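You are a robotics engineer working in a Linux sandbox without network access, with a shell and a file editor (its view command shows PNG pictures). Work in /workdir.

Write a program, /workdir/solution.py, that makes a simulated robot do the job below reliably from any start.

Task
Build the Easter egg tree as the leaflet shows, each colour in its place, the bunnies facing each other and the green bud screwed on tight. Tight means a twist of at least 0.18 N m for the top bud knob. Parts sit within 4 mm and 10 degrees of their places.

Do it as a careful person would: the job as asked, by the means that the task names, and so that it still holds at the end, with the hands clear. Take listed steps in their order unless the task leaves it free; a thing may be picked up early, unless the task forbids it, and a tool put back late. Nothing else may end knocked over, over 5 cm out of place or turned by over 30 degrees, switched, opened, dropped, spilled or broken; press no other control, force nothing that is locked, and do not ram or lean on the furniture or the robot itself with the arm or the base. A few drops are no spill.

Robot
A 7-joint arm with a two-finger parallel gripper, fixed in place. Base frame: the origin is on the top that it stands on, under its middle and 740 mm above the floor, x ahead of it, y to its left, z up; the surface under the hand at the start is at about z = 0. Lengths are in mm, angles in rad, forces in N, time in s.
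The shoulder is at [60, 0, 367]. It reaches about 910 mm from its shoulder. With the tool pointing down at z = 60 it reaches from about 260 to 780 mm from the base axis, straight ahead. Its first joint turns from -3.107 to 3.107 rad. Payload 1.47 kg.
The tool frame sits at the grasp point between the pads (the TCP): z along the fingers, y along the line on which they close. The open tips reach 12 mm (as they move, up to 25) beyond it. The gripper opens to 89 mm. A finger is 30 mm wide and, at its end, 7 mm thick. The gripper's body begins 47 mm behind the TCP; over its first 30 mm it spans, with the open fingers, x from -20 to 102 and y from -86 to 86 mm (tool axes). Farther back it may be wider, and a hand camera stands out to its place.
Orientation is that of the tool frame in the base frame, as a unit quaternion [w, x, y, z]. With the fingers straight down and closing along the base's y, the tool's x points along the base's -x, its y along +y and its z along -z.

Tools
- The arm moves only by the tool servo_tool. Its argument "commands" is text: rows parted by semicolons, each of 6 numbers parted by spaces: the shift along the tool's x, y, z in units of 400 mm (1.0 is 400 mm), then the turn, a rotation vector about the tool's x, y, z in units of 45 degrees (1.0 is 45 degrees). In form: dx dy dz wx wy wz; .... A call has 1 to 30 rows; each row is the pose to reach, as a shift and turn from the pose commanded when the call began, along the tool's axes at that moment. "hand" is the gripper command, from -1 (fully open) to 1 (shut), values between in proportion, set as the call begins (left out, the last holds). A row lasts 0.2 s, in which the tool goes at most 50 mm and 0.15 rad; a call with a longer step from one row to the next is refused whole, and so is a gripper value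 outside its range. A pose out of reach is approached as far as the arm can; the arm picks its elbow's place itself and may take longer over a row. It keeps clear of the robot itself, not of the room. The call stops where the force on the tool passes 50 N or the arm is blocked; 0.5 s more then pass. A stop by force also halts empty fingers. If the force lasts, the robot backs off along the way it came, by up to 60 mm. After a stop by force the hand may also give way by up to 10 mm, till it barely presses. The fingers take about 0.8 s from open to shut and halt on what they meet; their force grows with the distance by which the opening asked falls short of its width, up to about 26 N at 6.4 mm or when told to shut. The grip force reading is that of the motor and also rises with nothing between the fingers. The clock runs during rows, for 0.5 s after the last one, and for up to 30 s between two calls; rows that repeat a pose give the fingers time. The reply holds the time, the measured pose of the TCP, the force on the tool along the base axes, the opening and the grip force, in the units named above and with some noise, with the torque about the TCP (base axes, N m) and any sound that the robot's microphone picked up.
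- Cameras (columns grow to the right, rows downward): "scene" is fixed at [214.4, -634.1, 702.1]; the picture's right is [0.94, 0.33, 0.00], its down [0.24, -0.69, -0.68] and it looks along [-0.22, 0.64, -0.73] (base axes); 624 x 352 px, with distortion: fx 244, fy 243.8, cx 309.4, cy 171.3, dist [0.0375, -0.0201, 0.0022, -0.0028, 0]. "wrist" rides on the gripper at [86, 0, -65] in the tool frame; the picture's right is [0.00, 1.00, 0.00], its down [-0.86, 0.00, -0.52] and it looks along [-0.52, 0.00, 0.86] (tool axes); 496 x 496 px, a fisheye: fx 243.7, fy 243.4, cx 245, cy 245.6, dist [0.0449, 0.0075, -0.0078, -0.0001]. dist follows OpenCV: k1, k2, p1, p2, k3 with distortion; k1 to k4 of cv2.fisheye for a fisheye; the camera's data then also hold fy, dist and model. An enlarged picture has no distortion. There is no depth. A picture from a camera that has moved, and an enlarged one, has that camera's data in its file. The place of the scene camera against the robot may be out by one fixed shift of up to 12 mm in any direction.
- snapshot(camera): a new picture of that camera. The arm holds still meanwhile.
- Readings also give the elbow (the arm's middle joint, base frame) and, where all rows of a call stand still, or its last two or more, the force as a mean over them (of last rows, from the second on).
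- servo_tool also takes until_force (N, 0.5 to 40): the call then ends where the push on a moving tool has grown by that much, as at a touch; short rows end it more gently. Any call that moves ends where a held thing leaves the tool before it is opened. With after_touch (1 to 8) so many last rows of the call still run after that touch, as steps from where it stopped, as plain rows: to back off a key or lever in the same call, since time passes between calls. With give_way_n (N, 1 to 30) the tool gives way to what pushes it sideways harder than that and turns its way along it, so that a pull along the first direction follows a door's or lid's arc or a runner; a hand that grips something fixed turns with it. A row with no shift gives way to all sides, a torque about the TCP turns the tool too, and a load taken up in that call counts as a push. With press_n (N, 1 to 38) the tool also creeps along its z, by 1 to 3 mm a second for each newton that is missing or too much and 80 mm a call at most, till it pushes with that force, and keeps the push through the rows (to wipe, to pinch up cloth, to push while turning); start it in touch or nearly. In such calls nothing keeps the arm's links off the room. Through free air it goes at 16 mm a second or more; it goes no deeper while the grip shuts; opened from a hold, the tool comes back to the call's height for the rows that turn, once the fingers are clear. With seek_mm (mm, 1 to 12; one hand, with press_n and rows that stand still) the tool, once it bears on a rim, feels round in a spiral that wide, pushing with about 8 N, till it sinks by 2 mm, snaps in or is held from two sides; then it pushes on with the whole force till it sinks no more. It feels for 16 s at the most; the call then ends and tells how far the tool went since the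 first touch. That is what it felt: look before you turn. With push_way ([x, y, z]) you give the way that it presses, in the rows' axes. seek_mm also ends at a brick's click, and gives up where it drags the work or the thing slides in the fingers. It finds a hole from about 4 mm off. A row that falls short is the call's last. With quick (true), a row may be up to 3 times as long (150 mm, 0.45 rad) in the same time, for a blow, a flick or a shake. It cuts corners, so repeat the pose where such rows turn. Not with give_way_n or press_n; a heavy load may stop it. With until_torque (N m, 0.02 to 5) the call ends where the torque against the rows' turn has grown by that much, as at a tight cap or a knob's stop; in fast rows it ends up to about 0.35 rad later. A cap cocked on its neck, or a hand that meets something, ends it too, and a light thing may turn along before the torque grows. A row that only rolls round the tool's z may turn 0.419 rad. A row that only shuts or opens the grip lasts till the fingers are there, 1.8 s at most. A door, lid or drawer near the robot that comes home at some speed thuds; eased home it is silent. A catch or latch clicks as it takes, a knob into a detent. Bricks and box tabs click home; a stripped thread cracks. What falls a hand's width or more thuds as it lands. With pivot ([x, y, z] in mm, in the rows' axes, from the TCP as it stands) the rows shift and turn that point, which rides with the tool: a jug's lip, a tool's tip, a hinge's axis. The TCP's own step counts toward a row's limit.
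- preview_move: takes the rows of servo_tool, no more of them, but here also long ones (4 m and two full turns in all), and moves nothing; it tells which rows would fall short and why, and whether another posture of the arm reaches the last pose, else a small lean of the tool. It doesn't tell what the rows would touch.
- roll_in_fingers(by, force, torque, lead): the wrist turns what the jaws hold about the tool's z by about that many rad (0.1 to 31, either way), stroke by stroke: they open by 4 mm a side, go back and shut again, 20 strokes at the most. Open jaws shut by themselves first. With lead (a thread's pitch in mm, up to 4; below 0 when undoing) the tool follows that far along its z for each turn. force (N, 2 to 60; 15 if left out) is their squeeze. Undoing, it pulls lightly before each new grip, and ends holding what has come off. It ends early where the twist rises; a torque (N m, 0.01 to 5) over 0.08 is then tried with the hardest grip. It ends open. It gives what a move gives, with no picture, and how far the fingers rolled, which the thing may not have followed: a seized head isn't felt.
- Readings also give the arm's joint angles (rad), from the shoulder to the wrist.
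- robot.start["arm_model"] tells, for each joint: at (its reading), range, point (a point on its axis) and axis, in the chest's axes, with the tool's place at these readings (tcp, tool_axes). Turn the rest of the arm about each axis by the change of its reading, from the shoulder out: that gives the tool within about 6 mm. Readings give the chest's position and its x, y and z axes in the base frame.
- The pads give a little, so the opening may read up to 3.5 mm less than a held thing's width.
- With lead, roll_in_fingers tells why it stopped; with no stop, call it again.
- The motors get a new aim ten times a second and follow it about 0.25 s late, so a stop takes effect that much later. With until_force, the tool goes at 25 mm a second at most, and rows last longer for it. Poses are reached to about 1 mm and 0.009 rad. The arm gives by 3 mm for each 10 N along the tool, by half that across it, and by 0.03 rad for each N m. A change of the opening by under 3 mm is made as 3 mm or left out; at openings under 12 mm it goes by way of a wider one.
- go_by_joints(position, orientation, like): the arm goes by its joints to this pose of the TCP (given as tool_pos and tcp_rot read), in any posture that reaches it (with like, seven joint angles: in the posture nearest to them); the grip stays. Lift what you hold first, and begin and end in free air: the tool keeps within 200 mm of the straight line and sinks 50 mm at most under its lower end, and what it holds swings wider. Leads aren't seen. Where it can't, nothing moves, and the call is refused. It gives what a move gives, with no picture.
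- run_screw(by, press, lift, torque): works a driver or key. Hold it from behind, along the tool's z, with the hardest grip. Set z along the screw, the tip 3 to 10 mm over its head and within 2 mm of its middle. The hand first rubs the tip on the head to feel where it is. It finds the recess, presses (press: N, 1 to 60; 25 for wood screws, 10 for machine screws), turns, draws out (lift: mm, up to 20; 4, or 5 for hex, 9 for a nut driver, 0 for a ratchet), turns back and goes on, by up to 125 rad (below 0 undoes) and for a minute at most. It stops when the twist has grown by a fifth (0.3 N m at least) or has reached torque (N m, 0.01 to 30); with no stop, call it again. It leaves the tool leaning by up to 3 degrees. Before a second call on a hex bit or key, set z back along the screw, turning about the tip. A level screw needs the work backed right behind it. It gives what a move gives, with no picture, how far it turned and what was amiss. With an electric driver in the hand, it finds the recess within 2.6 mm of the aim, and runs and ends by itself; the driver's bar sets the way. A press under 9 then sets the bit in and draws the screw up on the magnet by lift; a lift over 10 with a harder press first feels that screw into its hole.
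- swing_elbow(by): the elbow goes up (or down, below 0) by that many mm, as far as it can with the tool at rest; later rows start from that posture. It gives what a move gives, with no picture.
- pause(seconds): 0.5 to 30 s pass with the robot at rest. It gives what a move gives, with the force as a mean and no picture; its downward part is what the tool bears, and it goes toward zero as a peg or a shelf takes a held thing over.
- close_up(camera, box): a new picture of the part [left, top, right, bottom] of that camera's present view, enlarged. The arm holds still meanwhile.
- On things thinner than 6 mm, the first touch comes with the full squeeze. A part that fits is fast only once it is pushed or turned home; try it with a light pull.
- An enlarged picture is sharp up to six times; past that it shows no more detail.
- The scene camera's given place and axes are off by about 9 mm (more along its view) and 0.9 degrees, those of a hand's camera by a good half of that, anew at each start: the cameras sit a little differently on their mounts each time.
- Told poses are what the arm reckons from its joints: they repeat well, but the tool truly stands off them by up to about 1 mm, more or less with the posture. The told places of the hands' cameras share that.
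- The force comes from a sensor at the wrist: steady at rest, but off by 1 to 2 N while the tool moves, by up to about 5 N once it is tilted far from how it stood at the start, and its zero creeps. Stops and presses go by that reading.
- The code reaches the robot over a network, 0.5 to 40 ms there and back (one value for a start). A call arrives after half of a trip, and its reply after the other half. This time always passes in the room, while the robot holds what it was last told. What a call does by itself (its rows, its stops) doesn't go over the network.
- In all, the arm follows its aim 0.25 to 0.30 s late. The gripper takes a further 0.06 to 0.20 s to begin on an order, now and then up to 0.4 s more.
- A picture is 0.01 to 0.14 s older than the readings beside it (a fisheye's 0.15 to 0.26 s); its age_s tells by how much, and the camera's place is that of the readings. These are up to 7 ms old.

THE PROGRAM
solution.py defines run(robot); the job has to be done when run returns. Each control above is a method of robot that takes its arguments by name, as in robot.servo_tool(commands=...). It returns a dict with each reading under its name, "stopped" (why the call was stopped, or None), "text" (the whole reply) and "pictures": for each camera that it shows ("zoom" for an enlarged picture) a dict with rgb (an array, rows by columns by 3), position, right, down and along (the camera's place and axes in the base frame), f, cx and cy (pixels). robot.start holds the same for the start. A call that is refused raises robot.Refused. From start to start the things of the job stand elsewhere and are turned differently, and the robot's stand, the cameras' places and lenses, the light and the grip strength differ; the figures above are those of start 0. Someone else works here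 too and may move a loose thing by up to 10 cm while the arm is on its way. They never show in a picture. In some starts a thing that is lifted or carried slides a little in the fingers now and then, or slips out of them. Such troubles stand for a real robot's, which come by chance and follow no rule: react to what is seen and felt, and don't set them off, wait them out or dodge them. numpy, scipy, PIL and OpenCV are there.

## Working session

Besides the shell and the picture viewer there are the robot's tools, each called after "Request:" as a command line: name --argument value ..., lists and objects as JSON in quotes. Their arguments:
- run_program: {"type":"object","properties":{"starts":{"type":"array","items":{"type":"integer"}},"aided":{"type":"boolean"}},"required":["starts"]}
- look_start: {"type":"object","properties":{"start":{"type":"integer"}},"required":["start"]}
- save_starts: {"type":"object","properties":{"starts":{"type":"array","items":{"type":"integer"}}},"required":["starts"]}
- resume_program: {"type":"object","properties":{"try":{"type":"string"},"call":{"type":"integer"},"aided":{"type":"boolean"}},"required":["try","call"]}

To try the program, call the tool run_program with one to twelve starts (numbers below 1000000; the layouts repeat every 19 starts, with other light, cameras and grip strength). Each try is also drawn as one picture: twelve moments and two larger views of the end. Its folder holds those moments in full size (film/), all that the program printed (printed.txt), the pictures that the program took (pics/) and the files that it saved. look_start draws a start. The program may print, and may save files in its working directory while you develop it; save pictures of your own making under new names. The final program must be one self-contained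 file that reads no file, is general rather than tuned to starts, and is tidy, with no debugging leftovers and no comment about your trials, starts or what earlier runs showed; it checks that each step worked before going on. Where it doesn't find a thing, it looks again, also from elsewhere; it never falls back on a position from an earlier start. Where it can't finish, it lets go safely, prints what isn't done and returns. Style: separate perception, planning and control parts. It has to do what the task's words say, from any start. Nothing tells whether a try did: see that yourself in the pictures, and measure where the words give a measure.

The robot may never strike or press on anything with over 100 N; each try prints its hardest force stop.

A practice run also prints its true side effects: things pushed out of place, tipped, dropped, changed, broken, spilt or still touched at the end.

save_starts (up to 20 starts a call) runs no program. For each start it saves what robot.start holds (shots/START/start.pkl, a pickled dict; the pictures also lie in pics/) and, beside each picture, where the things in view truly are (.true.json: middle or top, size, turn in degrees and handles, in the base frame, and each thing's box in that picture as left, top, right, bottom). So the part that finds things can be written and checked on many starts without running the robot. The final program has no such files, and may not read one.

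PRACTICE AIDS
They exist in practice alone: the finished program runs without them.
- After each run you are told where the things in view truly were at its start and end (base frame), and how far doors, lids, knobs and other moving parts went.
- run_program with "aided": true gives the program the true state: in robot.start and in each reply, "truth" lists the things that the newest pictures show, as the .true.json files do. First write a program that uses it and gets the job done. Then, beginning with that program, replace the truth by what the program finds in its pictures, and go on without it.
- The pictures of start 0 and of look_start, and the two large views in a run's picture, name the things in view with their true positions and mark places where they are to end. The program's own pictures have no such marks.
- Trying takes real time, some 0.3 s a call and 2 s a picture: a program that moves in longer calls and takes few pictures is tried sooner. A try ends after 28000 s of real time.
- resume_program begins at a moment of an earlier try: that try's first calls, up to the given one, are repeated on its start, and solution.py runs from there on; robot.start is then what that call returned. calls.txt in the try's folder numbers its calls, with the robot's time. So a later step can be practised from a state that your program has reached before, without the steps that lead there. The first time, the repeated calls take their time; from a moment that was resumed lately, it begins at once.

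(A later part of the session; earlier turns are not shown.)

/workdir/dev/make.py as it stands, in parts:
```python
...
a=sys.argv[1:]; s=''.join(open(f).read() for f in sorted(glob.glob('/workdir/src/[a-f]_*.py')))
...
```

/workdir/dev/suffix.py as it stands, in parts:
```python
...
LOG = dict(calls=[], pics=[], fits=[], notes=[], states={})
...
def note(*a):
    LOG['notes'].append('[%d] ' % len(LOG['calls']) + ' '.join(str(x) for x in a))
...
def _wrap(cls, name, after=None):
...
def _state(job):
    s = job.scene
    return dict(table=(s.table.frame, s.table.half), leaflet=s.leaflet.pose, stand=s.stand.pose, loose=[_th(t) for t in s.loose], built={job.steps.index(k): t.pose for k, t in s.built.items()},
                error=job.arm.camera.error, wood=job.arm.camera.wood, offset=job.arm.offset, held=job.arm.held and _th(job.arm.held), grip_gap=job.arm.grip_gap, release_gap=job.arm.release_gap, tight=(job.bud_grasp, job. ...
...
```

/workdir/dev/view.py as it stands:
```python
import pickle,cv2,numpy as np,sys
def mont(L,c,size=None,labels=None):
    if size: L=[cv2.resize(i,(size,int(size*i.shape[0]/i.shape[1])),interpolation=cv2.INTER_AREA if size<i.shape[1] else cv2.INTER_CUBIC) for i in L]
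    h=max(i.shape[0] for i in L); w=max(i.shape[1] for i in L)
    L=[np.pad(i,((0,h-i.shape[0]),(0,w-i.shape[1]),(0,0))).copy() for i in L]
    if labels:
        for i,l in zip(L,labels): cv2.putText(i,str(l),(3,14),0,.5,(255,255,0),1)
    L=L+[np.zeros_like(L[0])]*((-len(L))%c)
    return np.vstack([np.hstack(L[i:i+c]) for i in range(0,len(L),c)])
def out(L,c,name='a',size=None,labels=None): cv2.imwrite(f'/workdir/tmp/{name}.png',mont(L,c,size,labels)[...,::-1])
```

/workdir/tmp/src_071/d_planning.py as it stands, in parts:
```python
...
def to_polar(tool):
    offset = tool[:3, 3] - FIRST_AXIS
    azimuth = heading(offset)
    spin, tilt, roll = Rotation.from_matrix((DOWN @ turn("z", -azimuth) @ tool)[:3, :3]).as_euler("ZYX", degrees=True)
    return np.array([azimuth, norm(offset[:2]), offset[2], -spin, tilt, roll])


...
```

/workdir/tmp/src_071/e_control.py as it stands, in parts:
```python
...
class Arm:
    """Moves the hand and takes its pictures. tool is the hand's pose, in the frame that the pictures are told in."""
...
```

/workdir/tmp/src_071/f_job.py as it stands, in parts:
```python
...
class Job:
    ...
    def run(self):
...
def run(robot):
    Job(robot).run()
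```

```bash
cd /workdir; sed -n 1985,2125p solution.py
```

```text
        try:
            reply = self.read(getattr(self.robot, name)(**arguments))
        except self.robot.Refused as refusal:
            raise Trouble(f"a move was refused: {refusal}") from refusal
        if self.held and (self.gap < self.grip_gap - 5 or "left the tool" in (reply["stopped"] or "")):
            lost, self.held = self.held, None
            raise Trouble(f"the {lost.kind.name} has slipped out of the hand")
        return reply["stopped"]

    def servo(self, moves, **options):
        """Runs moves that are given in the tool's frame."""
        return self.command("servo_tool", commands=self.rows(moves), **options)

    def follow(self, tools, **options):
        """Goes through poses in free air and comes to rest at the last."""
        for first in range(0, len(tools), self.ROWS_A_CALL):
            part = tools[first:first + self.ROWS_A_CALL]
            stopped = self.servo([inv(self.tool) @ tool for tool in part + part[-1:] * 2], **options)
            if stopped:
                raise (Cramped if "robot's body" in stopped else Trouble)(f"a move was stopped: {stopped}")
            if norm(self.tool[:3, 3] - part[-1][:3, 3]) > 6:
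                raise Cramped("a move fell short")

    def line_to(self, tool, step=12.0, **options):
        change = to_vector(inv(self.tool) @ tool)
        count = int(max(norm(change[:3]) / step, norm(change[3:]) / 0.06)) + 1
        self.follow([self.tool @ from_vector(change * (i + 1) / count) for i in range(count)], **options)

    def settle_at(self, tool):
        """Goes the short way to a pose. The arm ignores tiny steps, so each correction is a small hop."""
        self.line_to(tool, 6)
        for _ in range(3):
            miss = to_vector(inv(tool) @ self.tool)
            if norm(self.tool[:2, 3] - tool[:2, 3]) > 0.25 or np.degrees(norm(miss[3:])) > 0.3:
                self.follow([shift(0, 0, 2.5) @ tool, tool])

    def raise_elbow(self):
        """The elbow drifts as the arm moves; this brings it back to where the planner expects it."""
        plain = likely_posture(self.tool)
        drop = 0 if plain is None else skeleton(plain)[1][2] - skeleton(self.joints)[1][2]
        if drop > 20:
            self.command("swing_elbow", by=float(min(drop, 400)))

    def can_follow(self, places, then=()):
        """Whether the arm can go through these polar places and then through those poses."""
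        tools = [tool for a, b in itertools.pairwise([self.polar, *places]) for tool in polar_line(a, b, 160, 40)]
        try:
            reply = self.robot.preview_move(commands=self.rows([inv(self.tool) @ tool for tool in [*tools, *then]]))
        except self.robot.Refused:
            return False
        return "would fall short" not in reply

    def sweep(self, places, space=None, then=()):
        """Goes through polar places; returns whether it got there, in a posture from which the poses of then are safe."""
        legs = [polar_line(a, b, 32, 7) for a, b in itertools.pairwise([self.polar, *places])]
        tools = [tool for leg in legs for tool in leg + leg[-1:]]
        while tools:
            part = tools[:self.ROWS_A_CALL]
            count = space.free_run(self.joints, part) if space else len(part)
            if count < len(part):  # stop early, so that the elbow can be put right first
                count -= count // 3
            if not count:
                return False
            try:
                self.follow(tools[:count])
            except Cramped:
                return False
            self.raise_elbow()
            del tools[:count]
        ahead = [tool for last in then for tool in polar_line(self.polar, to_polar(last), 15, 7)]
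        return not space or space.free_run(self.joints, ahead) == len(ahead)

    def try_sweep(self, places):
        """Goes through polar places, without regard to the room, if they are in reach; returns whether it did."""
        return self.can_follow(places) and self.sweep(places)

    def take_route(self, space, goal, then=()):
        """Goes to a polar place on a free route; returns whether it got there."""
        options = itertools.islice(routes(space, self.polar, goal, self.gap, self.load), 6)
        places = next((places for places in options if self.can_follow(places, then)), None)
        return places is not None and self.sweep(places, space, then)

    def rise(self, space):
        """Goes straight up as far as it can: that way is free even if things round the hand have been moved."""
        polar, places = self.polar, []
        floor = min(space.clearance(self.tool, self.gap, self.load) - 1, 8)
        for height in np.arange(polar[2] + 15, 300, 15):
            place = np.r_[polar[:2], height, polar[3:]]
            joints = likely_posture(from_polar(place))
            if joints is None or space.clearance(from_polar(place), self.gap, self.load, joints) < floor:
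                break
            places.append(place)
        highest = next((place for place in places[::-3] if self.can_follow([place])), None)
        if highest is not None:
            self.sweep([highest], space)

    def unwind(self, space):
        """Rises into free air and, if the arm has wound itself up, takes it by its joints to a plain posture."""
        if not any(self.take_route(space, hub) for hub in hubs(self.polar)) and self.tool[2, 3] < 280:
            return
        for attempt in range(4):
            if abs(self.joints[[2, 4]]).max() < 1.3:
                return
            with contextlib.suppress(Trouble):
                for chain in unwinding_ways(space, self.joints, self.gap, self.load)[attempt:attempt + 1]:
                    for joints in chain:
                        tool = tool_at(joints)
                        x, y, z, w = Rotation.from_matrix(tool[:3, :3]).as_quat()
                        self.command("go_by_joints", position=tool[:3, 3].tolist(), orientation=[w, x, y, z],
                                     like=joints.tolist())

    def try_travel(self, space, tool, then=()):
        """Goes to a pose on a free route, if need be unwinding the wrist on the way; returns whether it did."""
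        if abs(self.joints[4]) < 2.3 and self.take_route(space, to_polar(tool), then):
            return True
        for _ in range(2):
            self.unwind(space)
            before = self.joints
            if self.take_route(space, to_polar(tool), then):
                return True
            if self.joints is before:
                break
        return False

    def travel(self, space, tool, then=()):
        if not self.try_travel(space, tool, then):
            raise Trouble("there is no free route")

    def feel(self, way, steps, force, **options):
        """Goes along a way of the base frame in these steps till something resists; returns whether it did."""
        along = self.tool[:3, :3].T @ way
        for first in range(0, len(steps), 28):
            distances = np.cumsum(steps[first:first + 28])
            if self.servo([pose(along * distance) for distance in distances], until_force=force, **options):
                return True
        return False

    def roll(self, home, opening, **options):
        """Turns what is between the fingers, then winds the open hand back to home; returns whether the twist rose."""
        stopped = self.command("roll_in_fingers", **options)
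        self.set_gap(opening)
```

```bash
cd /workdir; sed -n 2165,2620p solution.py
```

```text
SURVEY_RINGS = ((350, 400, 90, 31), (420, 330, -90, 31), (380, 330, 0, 10), (350, 380, 120, 50))  # radius, height, spin, tilt
STAND_TOUR = ((0, 31, 45), (80, 58, 30), (90, 5, 15), (0, 0, 15), (-90, 5, 15), (-80, 58, 15))  # spin, tilt and gap
LOOKOUT = STUD_TOP + 75
BUD_OPENING, SURE_TORQUE = 45.0, 1.2 * TIGHT_TORQUE
PECKS = [*circle(0.9, n=3), *-circle(0.9, n=3), *circle(1.8, n=10), (3, 0), (-3, 0), (4.2, 0), (-4.2, 0)]  # x: along the pads


def require(condition, complaint, trouble=Trouble):
    if not condition:
        raise trouble(complaint)


class Job:
    """Looks, takes each part, seats it and checks it, in the order of the leaflet."""

    SETBACKS_IN_A_ROW, SETBACKS_IN_ALL = 8, 30

    def __init__(self, robot):
        self.arm, self.scene, self.steps = Arm(robot), Scene(), leaflet_steps()
        self.setbacks, self.chance = 0, np.random.default_rng(0)
        self.doubtful, self.failed_picks, self.reserved = [], [], None
        self.in_transit = self.bud_grasp = self.bud_twist = None

    def space(self, without=None):
        return Space(self.scene.things(without), self.scene.table, self.reserved)

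    def missing(self):
        return [step for step in self.steps if step not in self.scene.built]

    # ---- Looking round --------------------------------------------------------------------------

    def survey(self, radius, height, spin, tilt):
        """Views of the whole workplace, from a ring high above it."""
        arm, views = self.arm, []
        azimuth, reach, _, *attitude = arm.polar
        if not self.scene.stand:
            arm.try_sweep([np.r_[azimuth, reach, height, attitude], np.r_[azimuth, radius, height, attitude]])
        if not arm.held and arm.squeeze > 3:
            arm.set_gap(arm.gap + 12)
        stops = [(-105, -90)] * (spin > 0) + [(azimuth, spin) for azimuth in np.linspace(-116, 100, 10)]
        for azimuth, spin in stops[::-1 if azimuth > 0 else 1]:
            place = np.array([azimuth, radius, height, spin, tilt, 0])
            if arm.try_travel(self.space(), from_polar(place)) if self.scene.stand else arm.try_sweep([place]):
                if not arm.held and not views:
                    arm.set_gap(WIDEST_GAP)
                views += [arm.wide_view(), arm.enlarged_view((160, 215), 90), arm.enlarged_view((330, 215), 90)]
        require(views, "there is no place to look from")
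        return views

    def tour(self, points):
        """Goes round the stand; at each stop, gives a wide view and one of these points of the stand's frame."""
        arm, frame = self.arm, self.scene.stand.pose
        for spin, tilt, gap in STAND_TOUR:
            if arm.try_travel(self.space(), viewpoint(apply(frame, (0, 0, 70)), 340, spin, tilt)):
                arm.set_gap(gap)
                yield [arm.wide_view(), arm.view_of(apply(frame, points))]

    def calibrate(self, survey):
        """Finds the table, the stand and the leaflet roughly, and then the camera's mount from views round the stand."""
        arm, scene, stand_views, finger_views = self.arm, self.scene, [], []
        wood = wood_colour([view for view in survey if not view.wide])
        if wood is not None:
            arm.camera.wood = wood
        require(scene.find_table(survey) and scene.find_stand(survey), "the stand is not to be seen")
        require(scene.find_leaflet(survey), "the leaflet is not to be seen")
        for views in self.tour(STAND.points):
            stand_views += views
            if arm.polar[4] > 20:
                tips = [(x, side * (arm.gap / 2 + 7), 8) for x in (-15, 15) for side in (-1, 1)]
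                finger_views.append(arm.view_of(apply(arm.tool, tips)))
        require(len(stand_views) >= 6 and scene.calibrate(stand_views, finger_views), "the camera could not be calibrated")
        arm.camera.calibrated = True
        scene.find_table(survey)

    def look_closer(self, centre, radius):
        """Views of a patch of the table from nearby, on several sides."""
        for spin, tilt in ((0, 25), (85, 5), (-85, 5)):
            if self.arm.try_travel(self.space(), viewpoint(centre, 220 + radius, spin, tilt)):
                yield self.arm.view_of(np.c_[circle(radius + 15, n=8), np.zeros(8)] + centre)

    def look_round(self):
        """Finds the stand, what is built on it and the parts that are still needed."""
        arm, scene, held = self.arm, self.scene, self.arm.held
        views = self.survey(*SURVEY_RINGS[0])
        if self.setbacks > 1 and scene.stand:
            views += self.survey(*SURVEY_RINGS[1 + self.setbacks % 3])
        if arm.camera.calibrated:
            require(scene.find_stand(views), "the stand is not to be seen")
        else:
            self.calibrate(views)
        scene.find_leaflet(views)
        self.doubtful = scene.doubts(views)
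        if self.in_transit and not held and scene.fell_home(self.in_transit, views):
            self.doubtful.append(self.in_transit)
        self.in_transit = None
        kinds = [step.kind for step in self.missing() + self.doubtful]
        if held:
            kinds.remove(held.kind)
        closer = [view for site in scene.find_loose(views, kinds) for view in self.look_closer(*site)]
        if closer:
            scene.find_loose(views + closer, kinds)
        for step in self.doubtful:
            at_large = [part.kind for part in scene.loose + [held] * bool(held)].count(step.kind)
            if at_large > [other.kind for other in self.missing()].count(step.kind):
                del scene.built[step]

    def close_views(self, kind, frame):
        """Views of a part that is near the hand; of a branch, the middle is enlarged."""
        if kind in BRANCHES:
            return [self.arm.wide_view(), self.arm.view_of(apply(frame, kind.points.clip(-22, 22)))]
        return [self.arm.view_of(apply(frame, kind.points))]

    # ---- Taking and carrying --------------------------------------------------------------------

    def choose(self, options):
        """The cheapest of the transfers that the arm can really reach, or None; after setbacks, others get a turn."""

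        def failures(option):
            return sum(alike(option.start @ option.grasp, pick) for pick in self.failed_picks)

        options = [(option.cost + 4 * count + self.chance.uniform(0, 2 * self.setbacks), option)
                   for option in options if (count := failures(option)) < 2]
        if options:
            self.arm.unwind(self.space())
        for _, option in cheapest(options, 25):
            ends = [(option.way_out, option.start @ option.grasp), (UP, option.goal @ option.grasp)]
            if all(self.arm.can_follow([to_polar(pose(way * 100) @ tool), to_polar(tool)]) for way, tool in ends):
                return option
        return None

    def take(self, transfer):
        """Looks closely at the part, grips it and lifts it."""
        arm, scene, part, hold = self.arm, self.scene, transfer.part, transfer.hold
        name, part.pose = part.kind.name, transfer.start
        arm.set_gap(transfer.opening)
        grasp = part.pose @ transfer.grasp
        self.failed_picks.append(grasp)
        arm.travel(self.space(), pose(transfer.way_out * HOVER) @ grasp, then=[grasp])
        views = [arm.wide_view(), arm.view_of(apply(part.pose, part.kind.points))]
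        require(scene.locate(part, views, 6).support() > 0.5, f"the {name} is not where it was")
        require(self.setbacks or not scene.intruded(views[0], part.centre), f"something new lies near the {name}")
        grasp = part.pose @ transfer.grasp
        require(self.space(part).clearance(grasp, arm.gap) > 0.5, f"there is no room round the {name}")
        with arm.way_back():
            arm.settle_at(pose(transfer.way_out * HOVER * 0.8) @ grasp)
            arm.line_to(grasp, 5, until_force=4)
            close = self.close_views(part.kind, part.pose)
            require(scene.locate(part, views + close, 1).support(close[-1:]) > 0.5
                    or scene.locate(part, close, 2).support(close[-1:]) > 0.75, f"the {name} has moved")
            in_hand = inv(arm.tool) @ part.pose
            arm.set_gap(hold.width - hold.slack - 8)
            require(-5 - hold.slack < arm.gap - hold.width < 2, f"the {name} is not between the fingers")
        self.failed_picks.pop()
        scene.loose.remove(part)
        arm.held = Thing(part.kind, shift(0, -apply(in_hand, hold.point)[1], 0) @ in_hand, True)
        arm.grip_gap, arm.release_gap = arm.gap, arm.gap + hold.overhang + 10
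        arm.line_to(pose(transfer.way_out * HOVER * 0.6) @ arm.tool, 5)
        self.check_grip(play=0.25)

    def check_grip(self, views=None, play=0.02):
        """Finds how the part sits in the hand."""
        arm, held = self.arm, self.arm.held
        views = views or self.close_views(held.kind, arm.tool @ held.pose)
        require(self.scene.track_held(held, views, play) > 0.4, f"the {held.kind.name} has shifted in the hand", Misheld)

    def carry(self, goal, rise):
        """Brings the held part to a place that is rise above goal."""
        tool = goal @ inv(self.arm.held.pose)
        self.arm.travel(self.space(), shift(0, 0, rise) @ tool, then=[tool])

    def let_go(self, distance):
        """Opens the hand a little and lifts it clear; if one finger lies under the part, it draws back instead."""
        arm = self.arm
        arm.set_gap(arm.release_gap if arm.held else arm.gap)
        arm.held, way = None, -arm.tool[:3, 2] if abs(arm.tool[2, 1]) > 0.3 else UP
        arm.line_to(pose(way * distance) @ arm.tool, 8)

    def put_down(self, goal):
        """Sets the held part down on the table."""
        arm, held = self.arm, self.arm.held
        self.carry(goal, 40)
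        with contextlib.suppress(Trouble):
            self.check_grip()
        require(self.setbacks > 2 or not self.scene.intruded(arm.wide_view(), goal[:3, 3]), "the spot is not free")
        with arm.way_back():
            arm.line_to(shift(0, 0, 20) @ goal @ inv(held.pose), 6, until_force=4)
            require(arm.feel(-UP, [2.0] * 7 + [1.0] * 20, 2.5), "the table was not felt")
        self.scene.loose.append(Thing(held.kind, settled(held.kind, goal)))
        self.let_go(50)

    def free_hand(self):
        """Puts down what is in the hand, if anything, on a roomy spot."""
        arm, held = self.arm, self.arm.held
        if held:
            goals = resting_places(self.space(), held, arm.tool[:3, 3], arm.gap, arm.release_gap)
            require(goals, f"there is no room for the {held.kind.name}")
            self.put_down(goals[max(self.setbacks - 1, 0) % len(goals)])

    # ---- Making way -----------------------------------------------------------------------------

    def set_aside(self, part, places):
        """Moves a part to the first of the places (lists of poses on the table) that it can; returns whether it did."""
        for goals in places:
            transfer = self.choose(transfers(self.space(part), part, goals, 40, TABLE_TILTS))
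            if transfer:
                self.take(transfer)
                self.put_down(transfer.goal)
                return True
        return False

    def stand_aside(self, part):
        """Stands a part on a roomy spot; failing that, lays it where it is easy to stand up. Returns whether it did."""
        space = self.space(part)
        spots = space.free_spots(part.kind, part.centre)
        return (self.set_aside(part, (waiting_poses(space, part.kind, spot, lean) for lean in leans(part) for spot in spots))
                or not part.upright and self.set_aside(part, (lying_poses(space, part, spot) for spot in spots)))

    def fish_out(self, part):
        """Gets a part out of a tight corner by whatever grip there is room for; returns whether it did."""
        transfer = part.kind not in BRANCHES and self.choose(rough_transfers(self.space(part), part))
        if transfer:
            self.take(transfer)
            self.free_hand()
        return bool(transfer)

    def clear_out(self, balls, parts):
        """Moves those of the parts that are among these balls away; returns whether it moved any."""
        self.reserved = balls
        try:
            return sum(self.stand_aside(part) for part in in_the_way(parts, balls)) > 0
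        finally:
            self.reserved = None

    def clear_way(self, ways, parts):
        """Moves parts away from one of the ways (cost, the tool's pose, its opening); returns whether it moved any."""
        rooms = [(cost, np.r_[arm_balls(tool, gap), moved_balls(shift(0, 0, 40) @ tool, HOUSING_BALLS)])
                 for cost, tool, gap in cheapest(ways, 30)]
        rooms = [(cost + 4 * count, balls) for cost, balls in rooms if (count := len(in_the_way(parts, balls)))]
        return any(self.clear_out(balls, parts) for _, balls in cheapest(rooms, 6))

    def make_way(self, step, parts):
        """Clears the way to a seat, puts one of the parts where it is easier to take, or clears the way to one."""
        scene, seat = self.scene, self.scene.seat(step)
        bare = Space(scene.fixtures(), scene.table)
        if not seatings(self.space(), step, seat):
            return self.clear_way(seatings(bare, step, seat), scene.loose)
        return (any(self.set_aside(part, relay_places(self.space(part), part, step, seat)) if part.upright
                    else self.stand_aside(part) for part in parts)
                or any(self.clear_way(pickings(bare, part), [other for other in scene.loose if other is not part])
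                       for part in parts)
                or any(self.fish_out(part) for part in parts) or self.place_stand(trapped=parts))

    def place_stand(self, trapped=()):
        """Where the stand is awkward to work at, lifts it by its post to a better place nearby; returns whether it did."""
        arm, scene = self.arm, self.scene
        move = stand_move(scene, self.steps, trapped, max(7 - 3 * self.setbacks, 0))
        if not move:
            return False
        goal, grasp = move
        self.clear_out(stand_sweep(scene.stand.pose, goal, FINGER_ROOM), scene.loose)
        require(not in_the_way(scene.loose, stand_sweep(scene.stand.pose, goal)), "something is in the stand's way")
        arm.set_gap(30)
        arm.travel(self.space(), shift(0, 0, HOVER) @ scene.stand.pose @ grasp, then=[scene.stand.pose @ grasp])
        self.check_stand()
        try:
            arm.line_to(scene.stand.pose @ grasp, 5, until_force=4)
            arm.set_gap(0)
            require(abs(arm.gap - POST_WIDTH) < 3, "the post is not between the fingers")
            arm.line_to(shift(0, 0, 9) @ arm.tool, 2)
            arm.line_to(shift(0, 0, 9) @ goal @ grasp, 4, until_force=8)
            arm.line_to(goal @ grasp, 2)
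        finally:
            arm.set_gap(30)
            frame = arm.tool @ inv(grasp)
            scene.move_stand(shift(*frame[:2, 3], scene.stand.pose[2, 3]) @ turn("z", heading(frame[:2, 0])))
            self.let_go(HOVER)
        self.check_stand()
        return True

    def check_stand(self):
        """Finds the stand anew from above its post."""
        post = apply(self.scene.stand.pose, [(*POST, STAND_TOP), (*POST, STUD_TOP)])
        views = [self.arm.wide_view(), self.arm.view_of(post)]
        require(self.scene.track_stand(views, 4) > 0.5, "the stand is not where it should be")

    # ---- Seating --------------------------------------------------------------------------------

    def look_ahead(self, goal):
        """Before the held part goes down beside the post, makes sure from above it that the stand is still there."""
        arm, tool = self.arm, goal @ inv(self.arm.held.pose)
        if arm.take_route(self.space(), to_polar(shift(0, 0, LOOKOUT - tool[2, 3]) @ tool), then=[tool]):
            require(not self.scene.stand_is_gone(arm.wide_view()), "the stand has been moved")

    def line_up(self, step, symmetry):
        """Looks closely at the held part and its place, and brings the one just over the other."""
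        arm, scene, held, views = self.arm, self.scene, self.arm.held, []

        def over(height, aside=0, back=0):
            tool = scene.seat(step) @ shift(0, 0, step.depth + height) @ symmetry @ inv(held.pose)
            return pose(aside * tool[:3, 1] + back * np.cross(tool[:3, 1], UP)) @ tool

        # A branch or a long sleeve hides the post from the camera, so the post is looked at past it.
        first = (15, 0, 42) if held.kind is LONG_SLEEVE else (30, 0, 0)
        for station in ((15, 45, 0), (15, -45, 0)) if held.kind in BRANCHES else (first, (9, 0, 0)):
            if not any(station[1:]) or self.space().clearance(over(*station), arm.gap, arm.load) > 5:
                arm.line_to(over(*station), 8)
                mouth = apply(scene.seat(step), [(x, y, step.depth + z) for x, y in circle(18, n=6) for z in (-25, 0)])
                part = apply(arm.tool @ held.pose, held.kind.points.clip(-22, [22, 22, 80]))
                views += [arm.wide_view(), arm.view_of(np.r_[mouth, part])]
                self.check_grip(views[-2:])
                require(scene.track_stand(views, 2) > 0.4, "the stand is not where it was")
                require(not step.support or scene.track_branch(step.support, views) > 0.4, "the branch is not where it was")
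                require(min(self.space().clearance(over(height), arm.gap) for height in np.arange(-step.depth, 10, 10)) > 0,
                        f"the {held.kind.name} sits too badly in the hand", Misheld)
        if step.on_post and views:
            scene.track_post(views[1::2])
        arm.line_to(over(9), 8)
        arm.settle_at(over(3))

    def insert(self, step, pecks):
        """Lowers the held part by feel, trying at each of the pecks where it meets a rim; returns whether it found a way in."""
        arm, seat = self.arm, self.scene.seat(step)
        up, aligned, pecks = seat[:3, 2], arm.tool, list(pecks)
        # A branch rocks on the post, so an egg is home only once its end is no higher than level.
        home = min(seat[2, 3], (self.scene.stand.pose @ step.seat)[2, 3]) + THREAD_LENGTH * (step.kind is BUD)
        last_rim = seat[2, 3] + step.depth if not step.on_post or step.kind is BUD else POST_TOP

        def level():
            return (arm.tool @ arm.held.pose)[2, 3]

        force = 3
        while force < 12:
            levels = [level()]
            while levels[-1] > home - 3:
                levels.append(levels[-1] - (4 if home + 9 < levels[-1] < last_rim - 6 else 1.2))
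            arm.feel(-up, -np.diff(levels), force)
            if force == 7 and level() > home + 3:
                with contextlib.suppress(Trouble):
                    self.check_grip(play=0.5)
            if level() < home + max(1.8, force / 2.4):
                return True
            if level() < last_rim - 3.5 or force < 5:
                force += 2 if force < 11 or level() > levels[0] - 3 else 0
            elif pecks:
                lifted, aside = pose(up * 2.5) @ arm.tool, apply(turn("z", heading(aligned[:2, 1]) - 90), (*pecks.pop(0), 0))
                arm.follow([lifted, pose(up * (lifted[2, 3] - aligned[2, 3]) + aside) @ aligned])
            else:
                arm.line_to(pose(up * 6) @ aligned, 5)
                return False
        raise Misheld(f"the {step.kind.name} is stuck on its way home")

    def tighten(self, step):
        """Screws down the bud, which is between the fingers, and measures how tight it is."""
        arm, upright = self.arm, self.scene.seat(step) @ self.bud_grasp
        arm.held, miss = None, to_vector(inv(upright) @ arm.tool)
        if norm(miss[:2]) > 1.2 or abs(miss[2]) > 4 or np.degrees(norm(miss[3:5])) > 2:
            arm.set_gap(BUD_OPENING)
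            arm.settle_at(upright)
        home = shift(0, 0, -THREAD_LENGTH / 2) @ upright
        for _ in range(5):
            if arm.roll(home, BUD_OPENING, by=20, force=15, torque=TIGHT_TORQUE, lead=THREAD_LEAD):
                break
        twists = []
        while len(twists) < 3 and max(twists, default=0) < 1.6 * TIGHT_TORQUE:
            arm.roll(home, BUD_OPENING, by=1.5, force=60, torque=2 * TIGHT_TORQUE)
            twists.append(arm.twist())
        require(max(twists) > SURE_TORQUE or self.setbacks > 1, "the bud does not come tight")
        self.bud_twist = max(twists)

    def return_to_bud(self, step):
        """Goes on with a bud that is on the post but is not screwed down yet."""
        arm, scene = self.arm, self.scene
        arm.set_gap(BUD_OPENING)
        tool = scene.seat(step) @ self.bud_grasp
        arm.travel(self.space(), shift(0, 0, HOVER) @ tool, then=[tool])
        self.check_stand()
        with arm.way_back():
            arm.line_to(scene.seat(step) @ self.bud_grasp, 5, until_force=4)
        self.tighten(step)
        self.let_go(HOVER)

    def seat(self, step, transfer):
        """Lines the held part up with its place, lowers it by feel, lets go of it and looks at it."""
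        arm, scene = self.arm, self.scene
        symmetry, self.in_transit = inv(scene.seat(step)) @ transfer.goal, step
        if not step.on_post:
            self.look_ahead(transfer.goal)
        self.carry(transfer.goal, step.depth + 30)
        with arm.way_back():
            for count in (3, len(PECKS)):  # the part may slide after the last look, so it is soon looked at again
                self.line_up(step, symmetry)
                with arm.way_back():
                    if self.insert(step, PECKS[:count]):
                        break
                self.check_grip(play=0.5)
            else:
                raise Misheld(f"the {step.kind.name} found no way in")
        scene.built[step], self.in_transit = Thing(step.kind, scene.seat(step)), None
        if step.kind is BUD:
            self.bud_grasp, self.bud_twist = shift(0, 0, THREAD_LENGTH) @ symmetry @ transfer.grasp, None
            self.tighten(step)
        self.let_go(step.depth + 30 if step.on_post else 45)
        views = [arm.wide_view(), arm.view_of(apply(scene.seat(step), step.kind.points))]
        if step.support:
            scene.track_branch(step.support, views)
        require(scene.sits(step, views) is not False, f"the {step.kind.name} does not sit at its place")

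    # ---- The whole ------------------------------------------------------------------------------

    def build(self, step):
        name = step.kind.name
        for _ in range(5):
            parts, seat = [part for part in self.scene.loose if part.kind is step.kind], self.scene.seat(step)
            require(parts, f"no {name} is to be seen")
            transfer = self.choose([option for part in parts for option in step_transfers(self.space(part), part, step, seat)])
            if transfer:
                self.take(transfer)
                self.seat(step, transfer)
                return
            if not self.make_way(step, parts):
                require(self.failed_picks, f"no {name} can be brought to its place")
                self.failed_picks.clear()
        raise Trouble(f"there is no way to bring the {name} to its place")

    def inspect(self):
        """Looks at the finished tree from all round."""
        corners = [(x, y, z) for x in (-130, 130) for y in (-70, 110) for z in (0, 200)]
        views = [view for views in self.tour(corners) for view in views]
        require(views and self.scene.track_stand(views, 3) > 0.4, "the tree is not where it was")
        self.doubtful = self.scene.doubts(views)
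        require(not self.doubtful, "not seen at their places: " + ", ".join(step.kind.name for step in self.doubtful))

    def work(self):
        self.look_round()
        self.free_hand()
        self.place_stand()
        for part in hemmed_in(self.scene, self.steps):
            self.stand_aside(part)
        for step in self.steps:
            if step not in self.scene.built:
                self.build(step)
                self.setbacks = 0
            if step.kind is BUD and self.bud_twist is None:
                self.return_to_bud(step)
        self.inspect()

    def back_off(self, trouble):
        """Puts down a part that may be about to fall, and gets the hand out from among the things."""
        with contextlib.suppress(Trouble):
            if isinstance(trouble, Misheld):
                self.free_hand()
        with contextlib.suppress(Trouble):
            if self.scene.stand:
                self.arm.rise(self.space())

    def finish(self):
```

```bash
cd /workdir; cat dev/make.py; ls dev; cat dev/n; sed -n 1,120p dev/tail.py 2>/dev/null
```

```text
"""make.py [final] | [resume RUN CALL] [hook FILE]"""
import glob,sys,pickle,numpy as np
a=sys.argv[1:]; s=''.join(open(f).read() for f in sorted(glob.glob('/workdir/src/[a-f]_*.py')))
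if 'final' not in a:
    res='None'
    if 'resume' in a:
        i=a.index('resume'); L=pickle.load(open(sorted(glob.glob(f'/workdir/runs/{a[i+1]}*/log.pkl'))[0],'rb')); print(sorted(L['states']))
        res='__import__("pickle").loads(%r)'%pickle.dumps(L['states'][int(a[i+2])])
    s+='\nRESUME = '+res+'\nDEV_HOOK = lambda job: job.run()\n'+open('/workdir/dev/suffix.py').read()
    if 'hook' in a: s+=open(a[a.index('hook')+1]).read()
compile(s,'solution.py','exec'); open('/workdir/solution.py','w').write(s)
P8.pkl
base.py
calls.py
ed.py
elbow.py
ends.py
h_again.py
h_bud.py
h_drop.py
h_four.py
h_pv.py
h_slip.py
h_stand.py
kin.py
lib.py
m1.py
m2.py
m3.py
m4.py
m5.py
make.py
meas.py
n
oracle_test.py
oracle_test2.py
pics.py
poses.py
shapefit.py
show.py
suffix.py
survey_test.py
t_cal.py
t_col.py
t_det.py
t_find.py
t_leaf.py
t_leaf2.py
t_mem.py
t_plan.py
t_roll.py
t_roll2.py
t_tw.py
truth.py
view.py
vis0.py
#!/bin/bash
# short notes of runs: only flagged lines
for f in /workdir/runs/$1*/notes.txt; do echo "== $f" | sed 's#/workdir/runs/##;s#/notes.txt##'; grep -v ' $\|plan none\|heard: thud\| confirm ' $f | cut -c1-170; done
```

```bash
cd /workdir; cat dev/suffix.py; cat dev/h_again.py; cat dev/lib.py | head -40; sed -n 1945,1985p solution.py
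```

```text
# ---- DEV LOGGING (not in the final file)
import pickle, time, traceback, os, sys
np.set_printoptions(precision=1, suppress=True, linewidth=170)
LOG = dict(calls=[], pics=[], fits=[], notes=[], states={})
def _vec(T): v = to_vector(T); v[3:] = np.degrees(v[3:]); return v
def note(*a):
    LOG['notes'].append('[%d] ' % len(LOG['calls']) + ' '.join(str(x) for x in a))
USUAL = ('stops so far', 'out of reach, approached as far as the arm can: row 1', 'clock', 'tool_pos', 'tcp_rot', 'contact_force', 'ft_torque', 'finger_gap', 'grip_force', 'joint', 'elbow', 'chest', 'mean force', 'stopped', 'fingers rolled', 'strokes')
class Recorder:
    def __init__(s, robot): s.r = robot; s.start = robot.start; s.Refused = robot.Refused
    def __getattr__(s, name):
        def call(**kw):
            t = time.time(); reply = getattr(s.r, name)(**kw)
            for k, p in reply.get('pictures', {}).items():
                p['index'] = len(LOG['pics']); LOG['pics'].append({**p, 'rgb': cv2.imencode('.png', p['rgb'])[1].tobytes(), 'call': len(LOG['calls']) + 1})
            LOG['calls'].append((name, kw, {k: v for k, v in reply.items() if k != 'pictures'}, time.time() - t))
            if name not in ('snapshot', 'close_up', 'preview_move'):
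                odd = [l for l in reply['text'].split('\n') if not l.startswith(USUAL)]
                if odd: note('ODD', odd)
            return reply
        return call
_fit = fit
def _th(t): return (t.kind.name, t.pose.copy(), t.in_hand)
def fit(guesses, views, around=(), reaches=(4, 2, 1, 0.6), mount_spread=None):
    e0 = views[0].camera.error if views else None
    _fit(guesses, views, around, reaches, mount_spread)
    who = sys._getframe(1).f_code.co_name
    LOG['fits'].append(dict(who=who, call=len(LOG['calls']), views=[(v.picture['index'], v.gap) for v in views], around=[_th(t) for t in [*around, *(views[-1].hand[1:] if views else [])] if all(t is not g.thing for g in guesses)],
        reaches=reaches, e0=e0, error=views[0].camera.error, wood=views[0].camera.wood,
        guesses=[dict(thing=_th(g.thing), first=g.first, frame=g.frame, spread=g.spread, support=g.support(), views=g.views and [v.picture['index'] for v in g.views]) for g in guesses]))
    g = guesses[-1]
    if sys._getframe(2).f_code.co_name not in ('find_loose', 'confirm') and who != 'find_loose':
        d = _vec(inv(g.frame) @ g.thing.pose @ inv(g.first) @ g.frame); wide = who in ('attempt', 'track_branch', 'sits')
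        note(' #%d' % (len(LOG['fits']) - 1), who, g.thing.kind.name, d, 's%.2f' % g.support(), '!' * bool(not wide and who not in ('find_stand', 'find_leaflet', 'calibrate') and (g.support() < 0.7 or norm(d[:3]) > (4.5 if who == 'locate' else 2.5))))
_presence = presence
def presence(view, thing, others):
    r = _presence(view, thing, others)
    if r is not None: note(' #p%d presence' % view.picture['index'], thing.kind.name, '%.2f' % r, '')
    return r
def _wrap(cls, name, after=None):
    f = getattr(cls, name)
    def g(self, *a, **k):
        try: r = f(self, *a, **k)
        except Trouble as e:
            if not getattr(e, 'noted', 0): e.noted = 1; note('TROUBLE in', name, e)
            raise
        if after: after(self, r, *a, **k)
        return r
    setattr(cls, name, g)
def _state(job):
    s = job.scene
    return dict(table=(s.table.frame, s.table.half), leaflet=s.leaflet.pose, stand=s.stand.pose, loose=[_th(t) for t in s.loose], built={job.steps.index(k): t.pose for k, t in s.built.items()},
                error=job.arm.camera.error, wood=job.arm.camera.wood, offset=job.arm.offset, held=job.arm.held and _th(job.arm.held), grip_gap=job.arm.grip_gap, release_gap=job.arm.release_gap, tight=(job.bud_grasp, job.bud_twist))
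def _keep(job, *a, **k): LOG['states'][len(LOG['calls'])] = _state(job)
KINDS = {k.name: k for k in [s.kind for s in leaflet_steps()] + [STAND, LEAFLET, ROBOT_BASE]}
def restore(job, st):
    s = job.scene; s.table = Table(*st['table']); s.leaflet = Thing(LEAFLET, st['leaflet']); s.stand = Thing(STAND, st['stand'])
    s.loose = [Thing(KINDS[n], p) for n, p, _ in st['loose']]; s.built = {job.steps[i]: Thing(job.steps[i].kind, p) for i, p in st['built'].items()}
    job.arm.camera.error, job.arm.camera.wood, job.arm.camera.calibrated = st['error'], st['wood'], True; job.bud_grasp, job.bud_twist = st['tight'] if isinstance(st.get('tight'), tuple) else (None, None)
    if st.get('held'): job.arm.held, job.arm.grip_gap = Thing(KINDS[st['held'][0]], st['held'][1], True), st['grip_gap']; job.arm.release_gap = st.get('release_gap', st['grip_gap'] + 10)
def _chosen(job, t, *a, **k):
    if t: note('plan', t.part.kind.name, '' if t.part.upright else 'LYING', 'c%.1f' % t.cost, 'hold', t.hold.point, np.round(to_polar(t.start @ t.grasp)[:5]).astype(int), np.round(to_polar(t.goal @ t.grasp)[:5]).astype(int), '!' * bool(t.cost > 12))
    else: note('plan none of', len(a[0]))
_wrap(Job, 'choose', _chosen)
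_wrap(Job, 'look_round', lambda j, r: (note('LOOKED mount', _vec(j.arm.camera.error), 'found', len(j.scene.loose), 'of', len(j.missing()), [t.kind.name for t in j.scene.loose if not t.upright]), _keep(j)))
_wrap(Job, 'build', lambda j, r, s: (note('BUILT', s.kind.name, ''), _keep(j)))
_wrap(Job, 'take', lambda j, r, t: note('taken gap', j.arm.gap, ''))
_wrap(Job, 'work')
_wrap(Job, 'inspect')
_wrap(Job, 'put_down', lambda j, r, g: (note('PUT DOWN', j.scene.loose[-1].kind.name), _keep(j)))
_wrap(Arm, 'feel', lambda a, r, way, steps, force, **k: note('feel', force, r, a.tool[:3, 3], LOG['calls'][-1][2]['contact_force'], '!' * (force > 5)))
_wrap(Arm, 'twist', lambda a, r: note('twist %.3f' % r, 'grip', max(c[2].get('grip_force', 0) for c in LOG['calls'][-5:])))
_wrap(Job, 'insert', lambda j, r, s, p: note('home' if r else 'NO WAY IN', s.kind.name, (inv(j.scene.seat(s)) @ j.arm.tool @ j.arm.held.pose)[:3, 3], '' if r else '!'))
_wrap(Arm, 'command', lambda a, r, name, **k: name != 'servo_tool' and note(name, r, a.told, LOG['calls'][-1][2].get('fingers rolled', ''), '' if name != 'roll_in_fingers' else '.'))
_track_held = Scene.track_held
def _track(self, held, views, play):
    first = held.pose; r = _track_held(self, held, views, play); d = _vec(held.pose @ inv(first)); m = norm(apply(held.pose, held.kind.centre) - apply(first, held.kind.centre))
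    if m > 1.2 or norm(d[3:]) > 3 or r < 0.7: note('SLID', held.kind.name, '%.1f mm %.1f deg s%.2f' % (m, norm(d[3:]), r))
    return r
Scene.track_held = _track
_wrap(Scene, 'track_branch', lambda s, r, step, v: note('branch', step.kind.name, _vec(inv(s.seat(step)) @ s.built[step].pose), 's%.2f' % r, '!' * bool(r < 0.7)))
_wrap(Scene, 'doubts', lambda s, r, v: r and note('DOUBTS', [x.kind.name for x in r]))
_wrap(Job, 'unwind' if 0 else 'free_hand')
if RESUME:
    _look = Job.look_round
    def _first(j): restore(j, RESUME); _keep(j); Job.look_round = _look
    Job.look_round = _first
def run(robot):
    t0 = time.time(); job = None
    try:
        job = Job(Recorder(robot)); DEV_HOOK(job)
    except Exception as e:
        note('EXC', traceback.format_exc()[-700:] if not isinstance(e, Trouble) else e); print(LOG['notes'][-1])
    try: _keep(job)
    except Exception: pass
    print('%d calls %d pics %.0fs (robot %.0fs)' % (len(LOG['calls']), len(LOG['pics']), time.time() - t0, sum(c[3] for c in LOG['calls'])))
    pickle.dump(LOG, open('log.pkl', 'wb')); open('notes.txt', 'w').write('\n'.join(LOG['notes']) + '\n')

_free_run = Space.free_run
def _fr(self, joints, tools):
    r = _free_run(self, joints, tools)
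    if r < len(tools): note('CUT', r, 'of', len(tools), joints, '!')
    return r
Space.free_run = _fr
_stand_move = stand_move
def stand_move(scene, steps, trapped, worth):
    r = _stand_move(scene, steps, trapped, worth)
    if r: note('MOVE STAND', r[0][:2, 3] - scene.stand.pose[:2, 3], _vec(inv(scene.stand.pose) @ r[0])[5].round(), '!')
    return r
_wrap(Job, 'place_stand', _keep)
_wrap(Scene, 'sits', lambda s, r, step, v: r is not True and note('SITS', step.kind.name, r, '!' * (r is False)))

def DEV_HOOK(job):
    job.look_round(); job.setbacks = 1; job.back_off(Trouble())
    job.run()
import glob,pickle,sys,time
sys.path.insert(0,'/workdir/dev')
for f in sorted(glob.glob('/workdir/src/[a-f]_*.py')): exec(compile(open(f).read(),f,'exec'))
from view import out
np.set_printoptions(precision=2,suppress=True,linewidth=170)
PAL=np.array([[200,170,120],[255,140,0],[110,50,20],[230,100,60],[255,0,0],[255,255,255],[120,200,100],[0,110,0],[60,120,255],[150,60,220],[255,130,190],[255,255,0],[0,0,0],[170,90,70]],float)
def classes(v): return (v.shares(v.image)@PAL).astype(np.uint8)
def load(r): return pickle.load(open(glob.glob(f'/workdir/runs/{r}/log.pkl')[0] if '_' in r else glob.glob(f'/workdir/runs/{r}*/log.pkl')[0],'rb'))
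def draw(v,things,around=()):
    im=v.picture['rgb'].copy()
    for t in things:
        o=[a for a in around if a is not t]+([] if t.kind.name=='fingers' else [Thing(fingers_kind(v.gap),UPRIGHT,True)])
        for pc,X,u,n in outline_samples(v,t,o,5):
            for p in u: cv2.circle(im,tuple((p*16).astype(int)),10,(0,255,255),-1,cv2.LINE_AA,4)
    return im
def vec(T): v=to_vector(T); v[3:]=np.degrees(v[3:]); return v
KINDS={k.name:k for k in [s.kind for s in leaflet_steps()]+[STAND,LEAFLET,ROBOT_BASE]}
class Log:
    def __init__(s,r):
        s.L=load(r); s.cam=Camera(); s.cache={}; s.fits=s.L['fits']; s.calls=s.L['calls']; s.cam.wood=s.fits[-1]['wood']; s.cam.error=s.fits[-1]['error']
    def gap(s,i):
        for n,k,r,t in s.calls[:s.L['pics'][i]['call']][::-1]:
            if 'finger_gap' in r: return r['finger_gap']
        return 88.9
    def view(s,i):
        if i not in s.cache:
            p=dict(s.L['pics'][i]); p['rgb']=cv2.imdecode(np.frombuffer(p['rgb'],np.uint8),1); s.cache[i]=View(s.cam,p,s.gap(i))
        return s.cache[i]
    def thing(s,t,gap=None): return Thing(fingers_kind(gap) if t[0]=='fingers' else KINDS[t[0]],t[1].copy(),t[2])
    def show(s,n,last=2):
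        f=s.fits[n]; s.cam.error=f['error']; around=[s.thing(t) for t in f['around']]
        return [draw(s.view(i),[s.thing(g['thing'],gap) for g in f['guesses'] if not g['views'] or i in g['views']],around) for i,gap in f['views'][-last:]]
def scene_at(G,call=None):
    st=G.L['states'][call or max(G.L['states'])]; s=Scene(); s.table=Table(*st['table']); s.leaflet=Thing(LEAFLET,st['leaflet']); s.stand=Thing(STAND,st['stand']); G.cam.error=st['error']
    s.steps=leaflet_steps(); s.loose=[Thing(KINDS[n],p) for n,p,_ in st['loose']]; s.built={s.steps[i]:Thing(s.steps[i].kind,p) for i,p in st['built'].items()}; return s
        return polar

    @property
    def load(self):
        return moved_balls(self.held.pose, part_balls(self.held.kind)) if self.held else None

    # ---- Pictures -------------------------------------------------------------------------------

    def note_view(self, picture):
        view = View(self.camera, picture, self.gap, self.held)
        self.tool, self.offset = view.tool, view.tool[:3, 3] - self.told
        return view

    def wide_view(self):
        return self.note_view(self.robot.snapshot(camera="wrist")["pictures"]["wrist"])

    def enlarged_view(self, centre, half):
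        size = np.array(self.lens["rgb"].shape[1::-1])
        centre = np.clip(centre, half + 1, size - half - 1)
        box = [int(value) for value in np.r_[centre - half, centre + half]]
        return self.note_view(self.robot.close_up(camera="wrist", box=box)["pictures"]["zoom"])

    def view_of(self, points, margin=6):
        """An enlarged view that takes in these points of the base frame."""
        local = apply(inv(self.tool @ self.camera.mount), points)
        pixels = project(self.lens, np.vstack([local + sign * margin * axis for sign in (-1, 1) for axis in np.eye(3)[:2]]))
        return self.enlarged_view((pixels.min(0) + pixels.max(0)) / 2, np.clip(np.ptp(pixels, axis=0).max() / 2, 42, 120))

    # ---- Moves ----------------------------------------------------------------------------------

    @staticmethod
    def rows(moves):
        vectors = np.array([to_vector(move) for move in moves])
        for last, this in itertools.pairwise(vectors[:, 3:]):
            if norm(this - last) > np.pi:  # past half a turn, the turn goes on the same way
                this -= 2 * np.pi * unit(this)
        return ";".join(" ".join(f"{value:.6f}" for value in row) for row in vectors / np.repeat([400, np.pi / 4], 3))

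    def command(self, name, **arguments):
        """Calls one of the robot's moving controls; returns why it was stopped, if it was."""
        try:
```

```bash
cd /workdir; cat > dev/h_route.py <<'E'

def _routed(a, r, space, goal, then=()):
    if not r: note('ROUTE FAILED', np.round(goal).astype(int), 'at', np.round(a.polar).astype(int), 'j', np.round(a.joints, 2).tolist(), 'then', [np.round(to_polar(t)).astype(int) for t in then], '!' * bool(then))
_wrap(Arm, 'take_route', _routed)
_travel = Arm.travel
def _tr(self, space, tool, then=()):
    try: _travel(self, space, tool, then)
    except Trouble:
        LOG.setdefault('noroute', []).append(dict(call=len(LOG['calls']), tool=tool, then=list(then), joints=self.joints, gap=self.gap, state=_state(JOB[0])))
        raise
Arm.travel = _tr
JOB = []
def DEV_HOOK(job):
    JOB.append(job); job.run()
E
python3 dev/make.py hook dev/h_route.py; grep -l "no free route" runs/0[5-7]*/printed.txt | xargs grep -c "no free route"
```

```text
runs/062_start119/printed.txt:1
runs/066_start143/printed.txt:1
runs/067_start151/printed.txt:2
runs/067_start162/printed.txt:1
runs/069_start162/printed.txt:1
runs/072_start179/printed.txt:5
```

Request:
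run_program --starts '[179]' --aided true

```text
start 179: the program ran to its end; ended at 1846 s after 1292 calls; force stops 0; side effects: none; picture: runs/074_start179/film.png
truly, at the start (base frame, mm): tree stand middle [257.0, 323.0, 97.0], turned -90.0 degrees; short trunk sleeve middle [131.0, 621.0, 11.0], turned 82.0 degrees; long branch middle [247.0, 549.0, 12.0], turned -2.0 degrees; painted egg middle [338.0, -39.0, 21.0], turned -2.0 degrees; painted egg middle [349.0, -181.0, 21.0], turned 81.0 degrees; painted egg middle [283.0, -31.0, 21.0], turned 151.0 degrees; painted egg middle [299.0, 48.0, 21.0], turned 27.0 degrees; long trunk sleeve middle [352.0, 628.0, 25.0], turned -77.0 degrees; medium branch middle [142.0, 767.0, 12.0], turned -89.0 degrees; painted egg middle [191.0, 126.0, 21.0], turned -137.0 degrees; painted egg middle [399.0, 256.0, 21.0], turned -59.0 degrees; long trunk sleeve middle [448.0, 584.0, 25.0], turned -17.0 degrees; short branch middle [380.0, 377.0, 12.0], turned -90.0 degrees; painted egg middle [457.0, 44.0, 21.0], turned -152.0 degrees; painted egg middle [222.0, -70.0, 21.0], turned 38.0 degrees; wooden bunny middle [405.0, 82.0, 38.0], turned -86.0 degrees
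truly, at the end (base frame, mm): tree stand middle [257.0, 323.0, 97.0], turned -90.0 degrees; short trunk sleeve middle [278.0, 322.0, 34.0], turned -114.0 degrees; long branch middle [277.0, 323.0, 56.0], turned 90.0 degrees; painted egg middle [277.0, 263.0, 78.0], turned -63.0 degrees; painted egg middle [278.0, 382.0, 78.0], turned -161.0 degrees; painted egg middle [277.0, 215.0, 78.0], turned 89.0 degrees; painted egg middle [278.0, 430.0, 78.0], turned 113.0 degrees; long trunk sleeve middle [278.0, 323.0, 82.0], turned 101.0 degrees; medium branch middle [277.0, 323.0, 118.0], turned 179.0 degrees; painted egg middle [347.0, 322.0, 140.0], turned -122.0 degrees; painted egg middle [207.0, 324.0, 140.0], turned 105.0 degrees; long trunk sleeve middle [278.0, 323.0, 144.0], turned 13.0 degrees; short branch middle [278.0, 323.0, 180.0], turned -91.0 degrees; painted egg middle [278.0, 378.0, 201.0], turned -77.0 degrees; painted egg middle [277.0, 268.0, 201.0], turned 8.0 degrees; wooden bunny middle [224.0, 414.0, 53.0], turned -90.0 degrees
Setback: the brown bunny found no way in.
Setback: the long branch has slipped out of the hand.
Setback: there is no free route.
The tree is built and the bud is tight.
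1287 calls 362 pics 1288s (robot 1055s)
```

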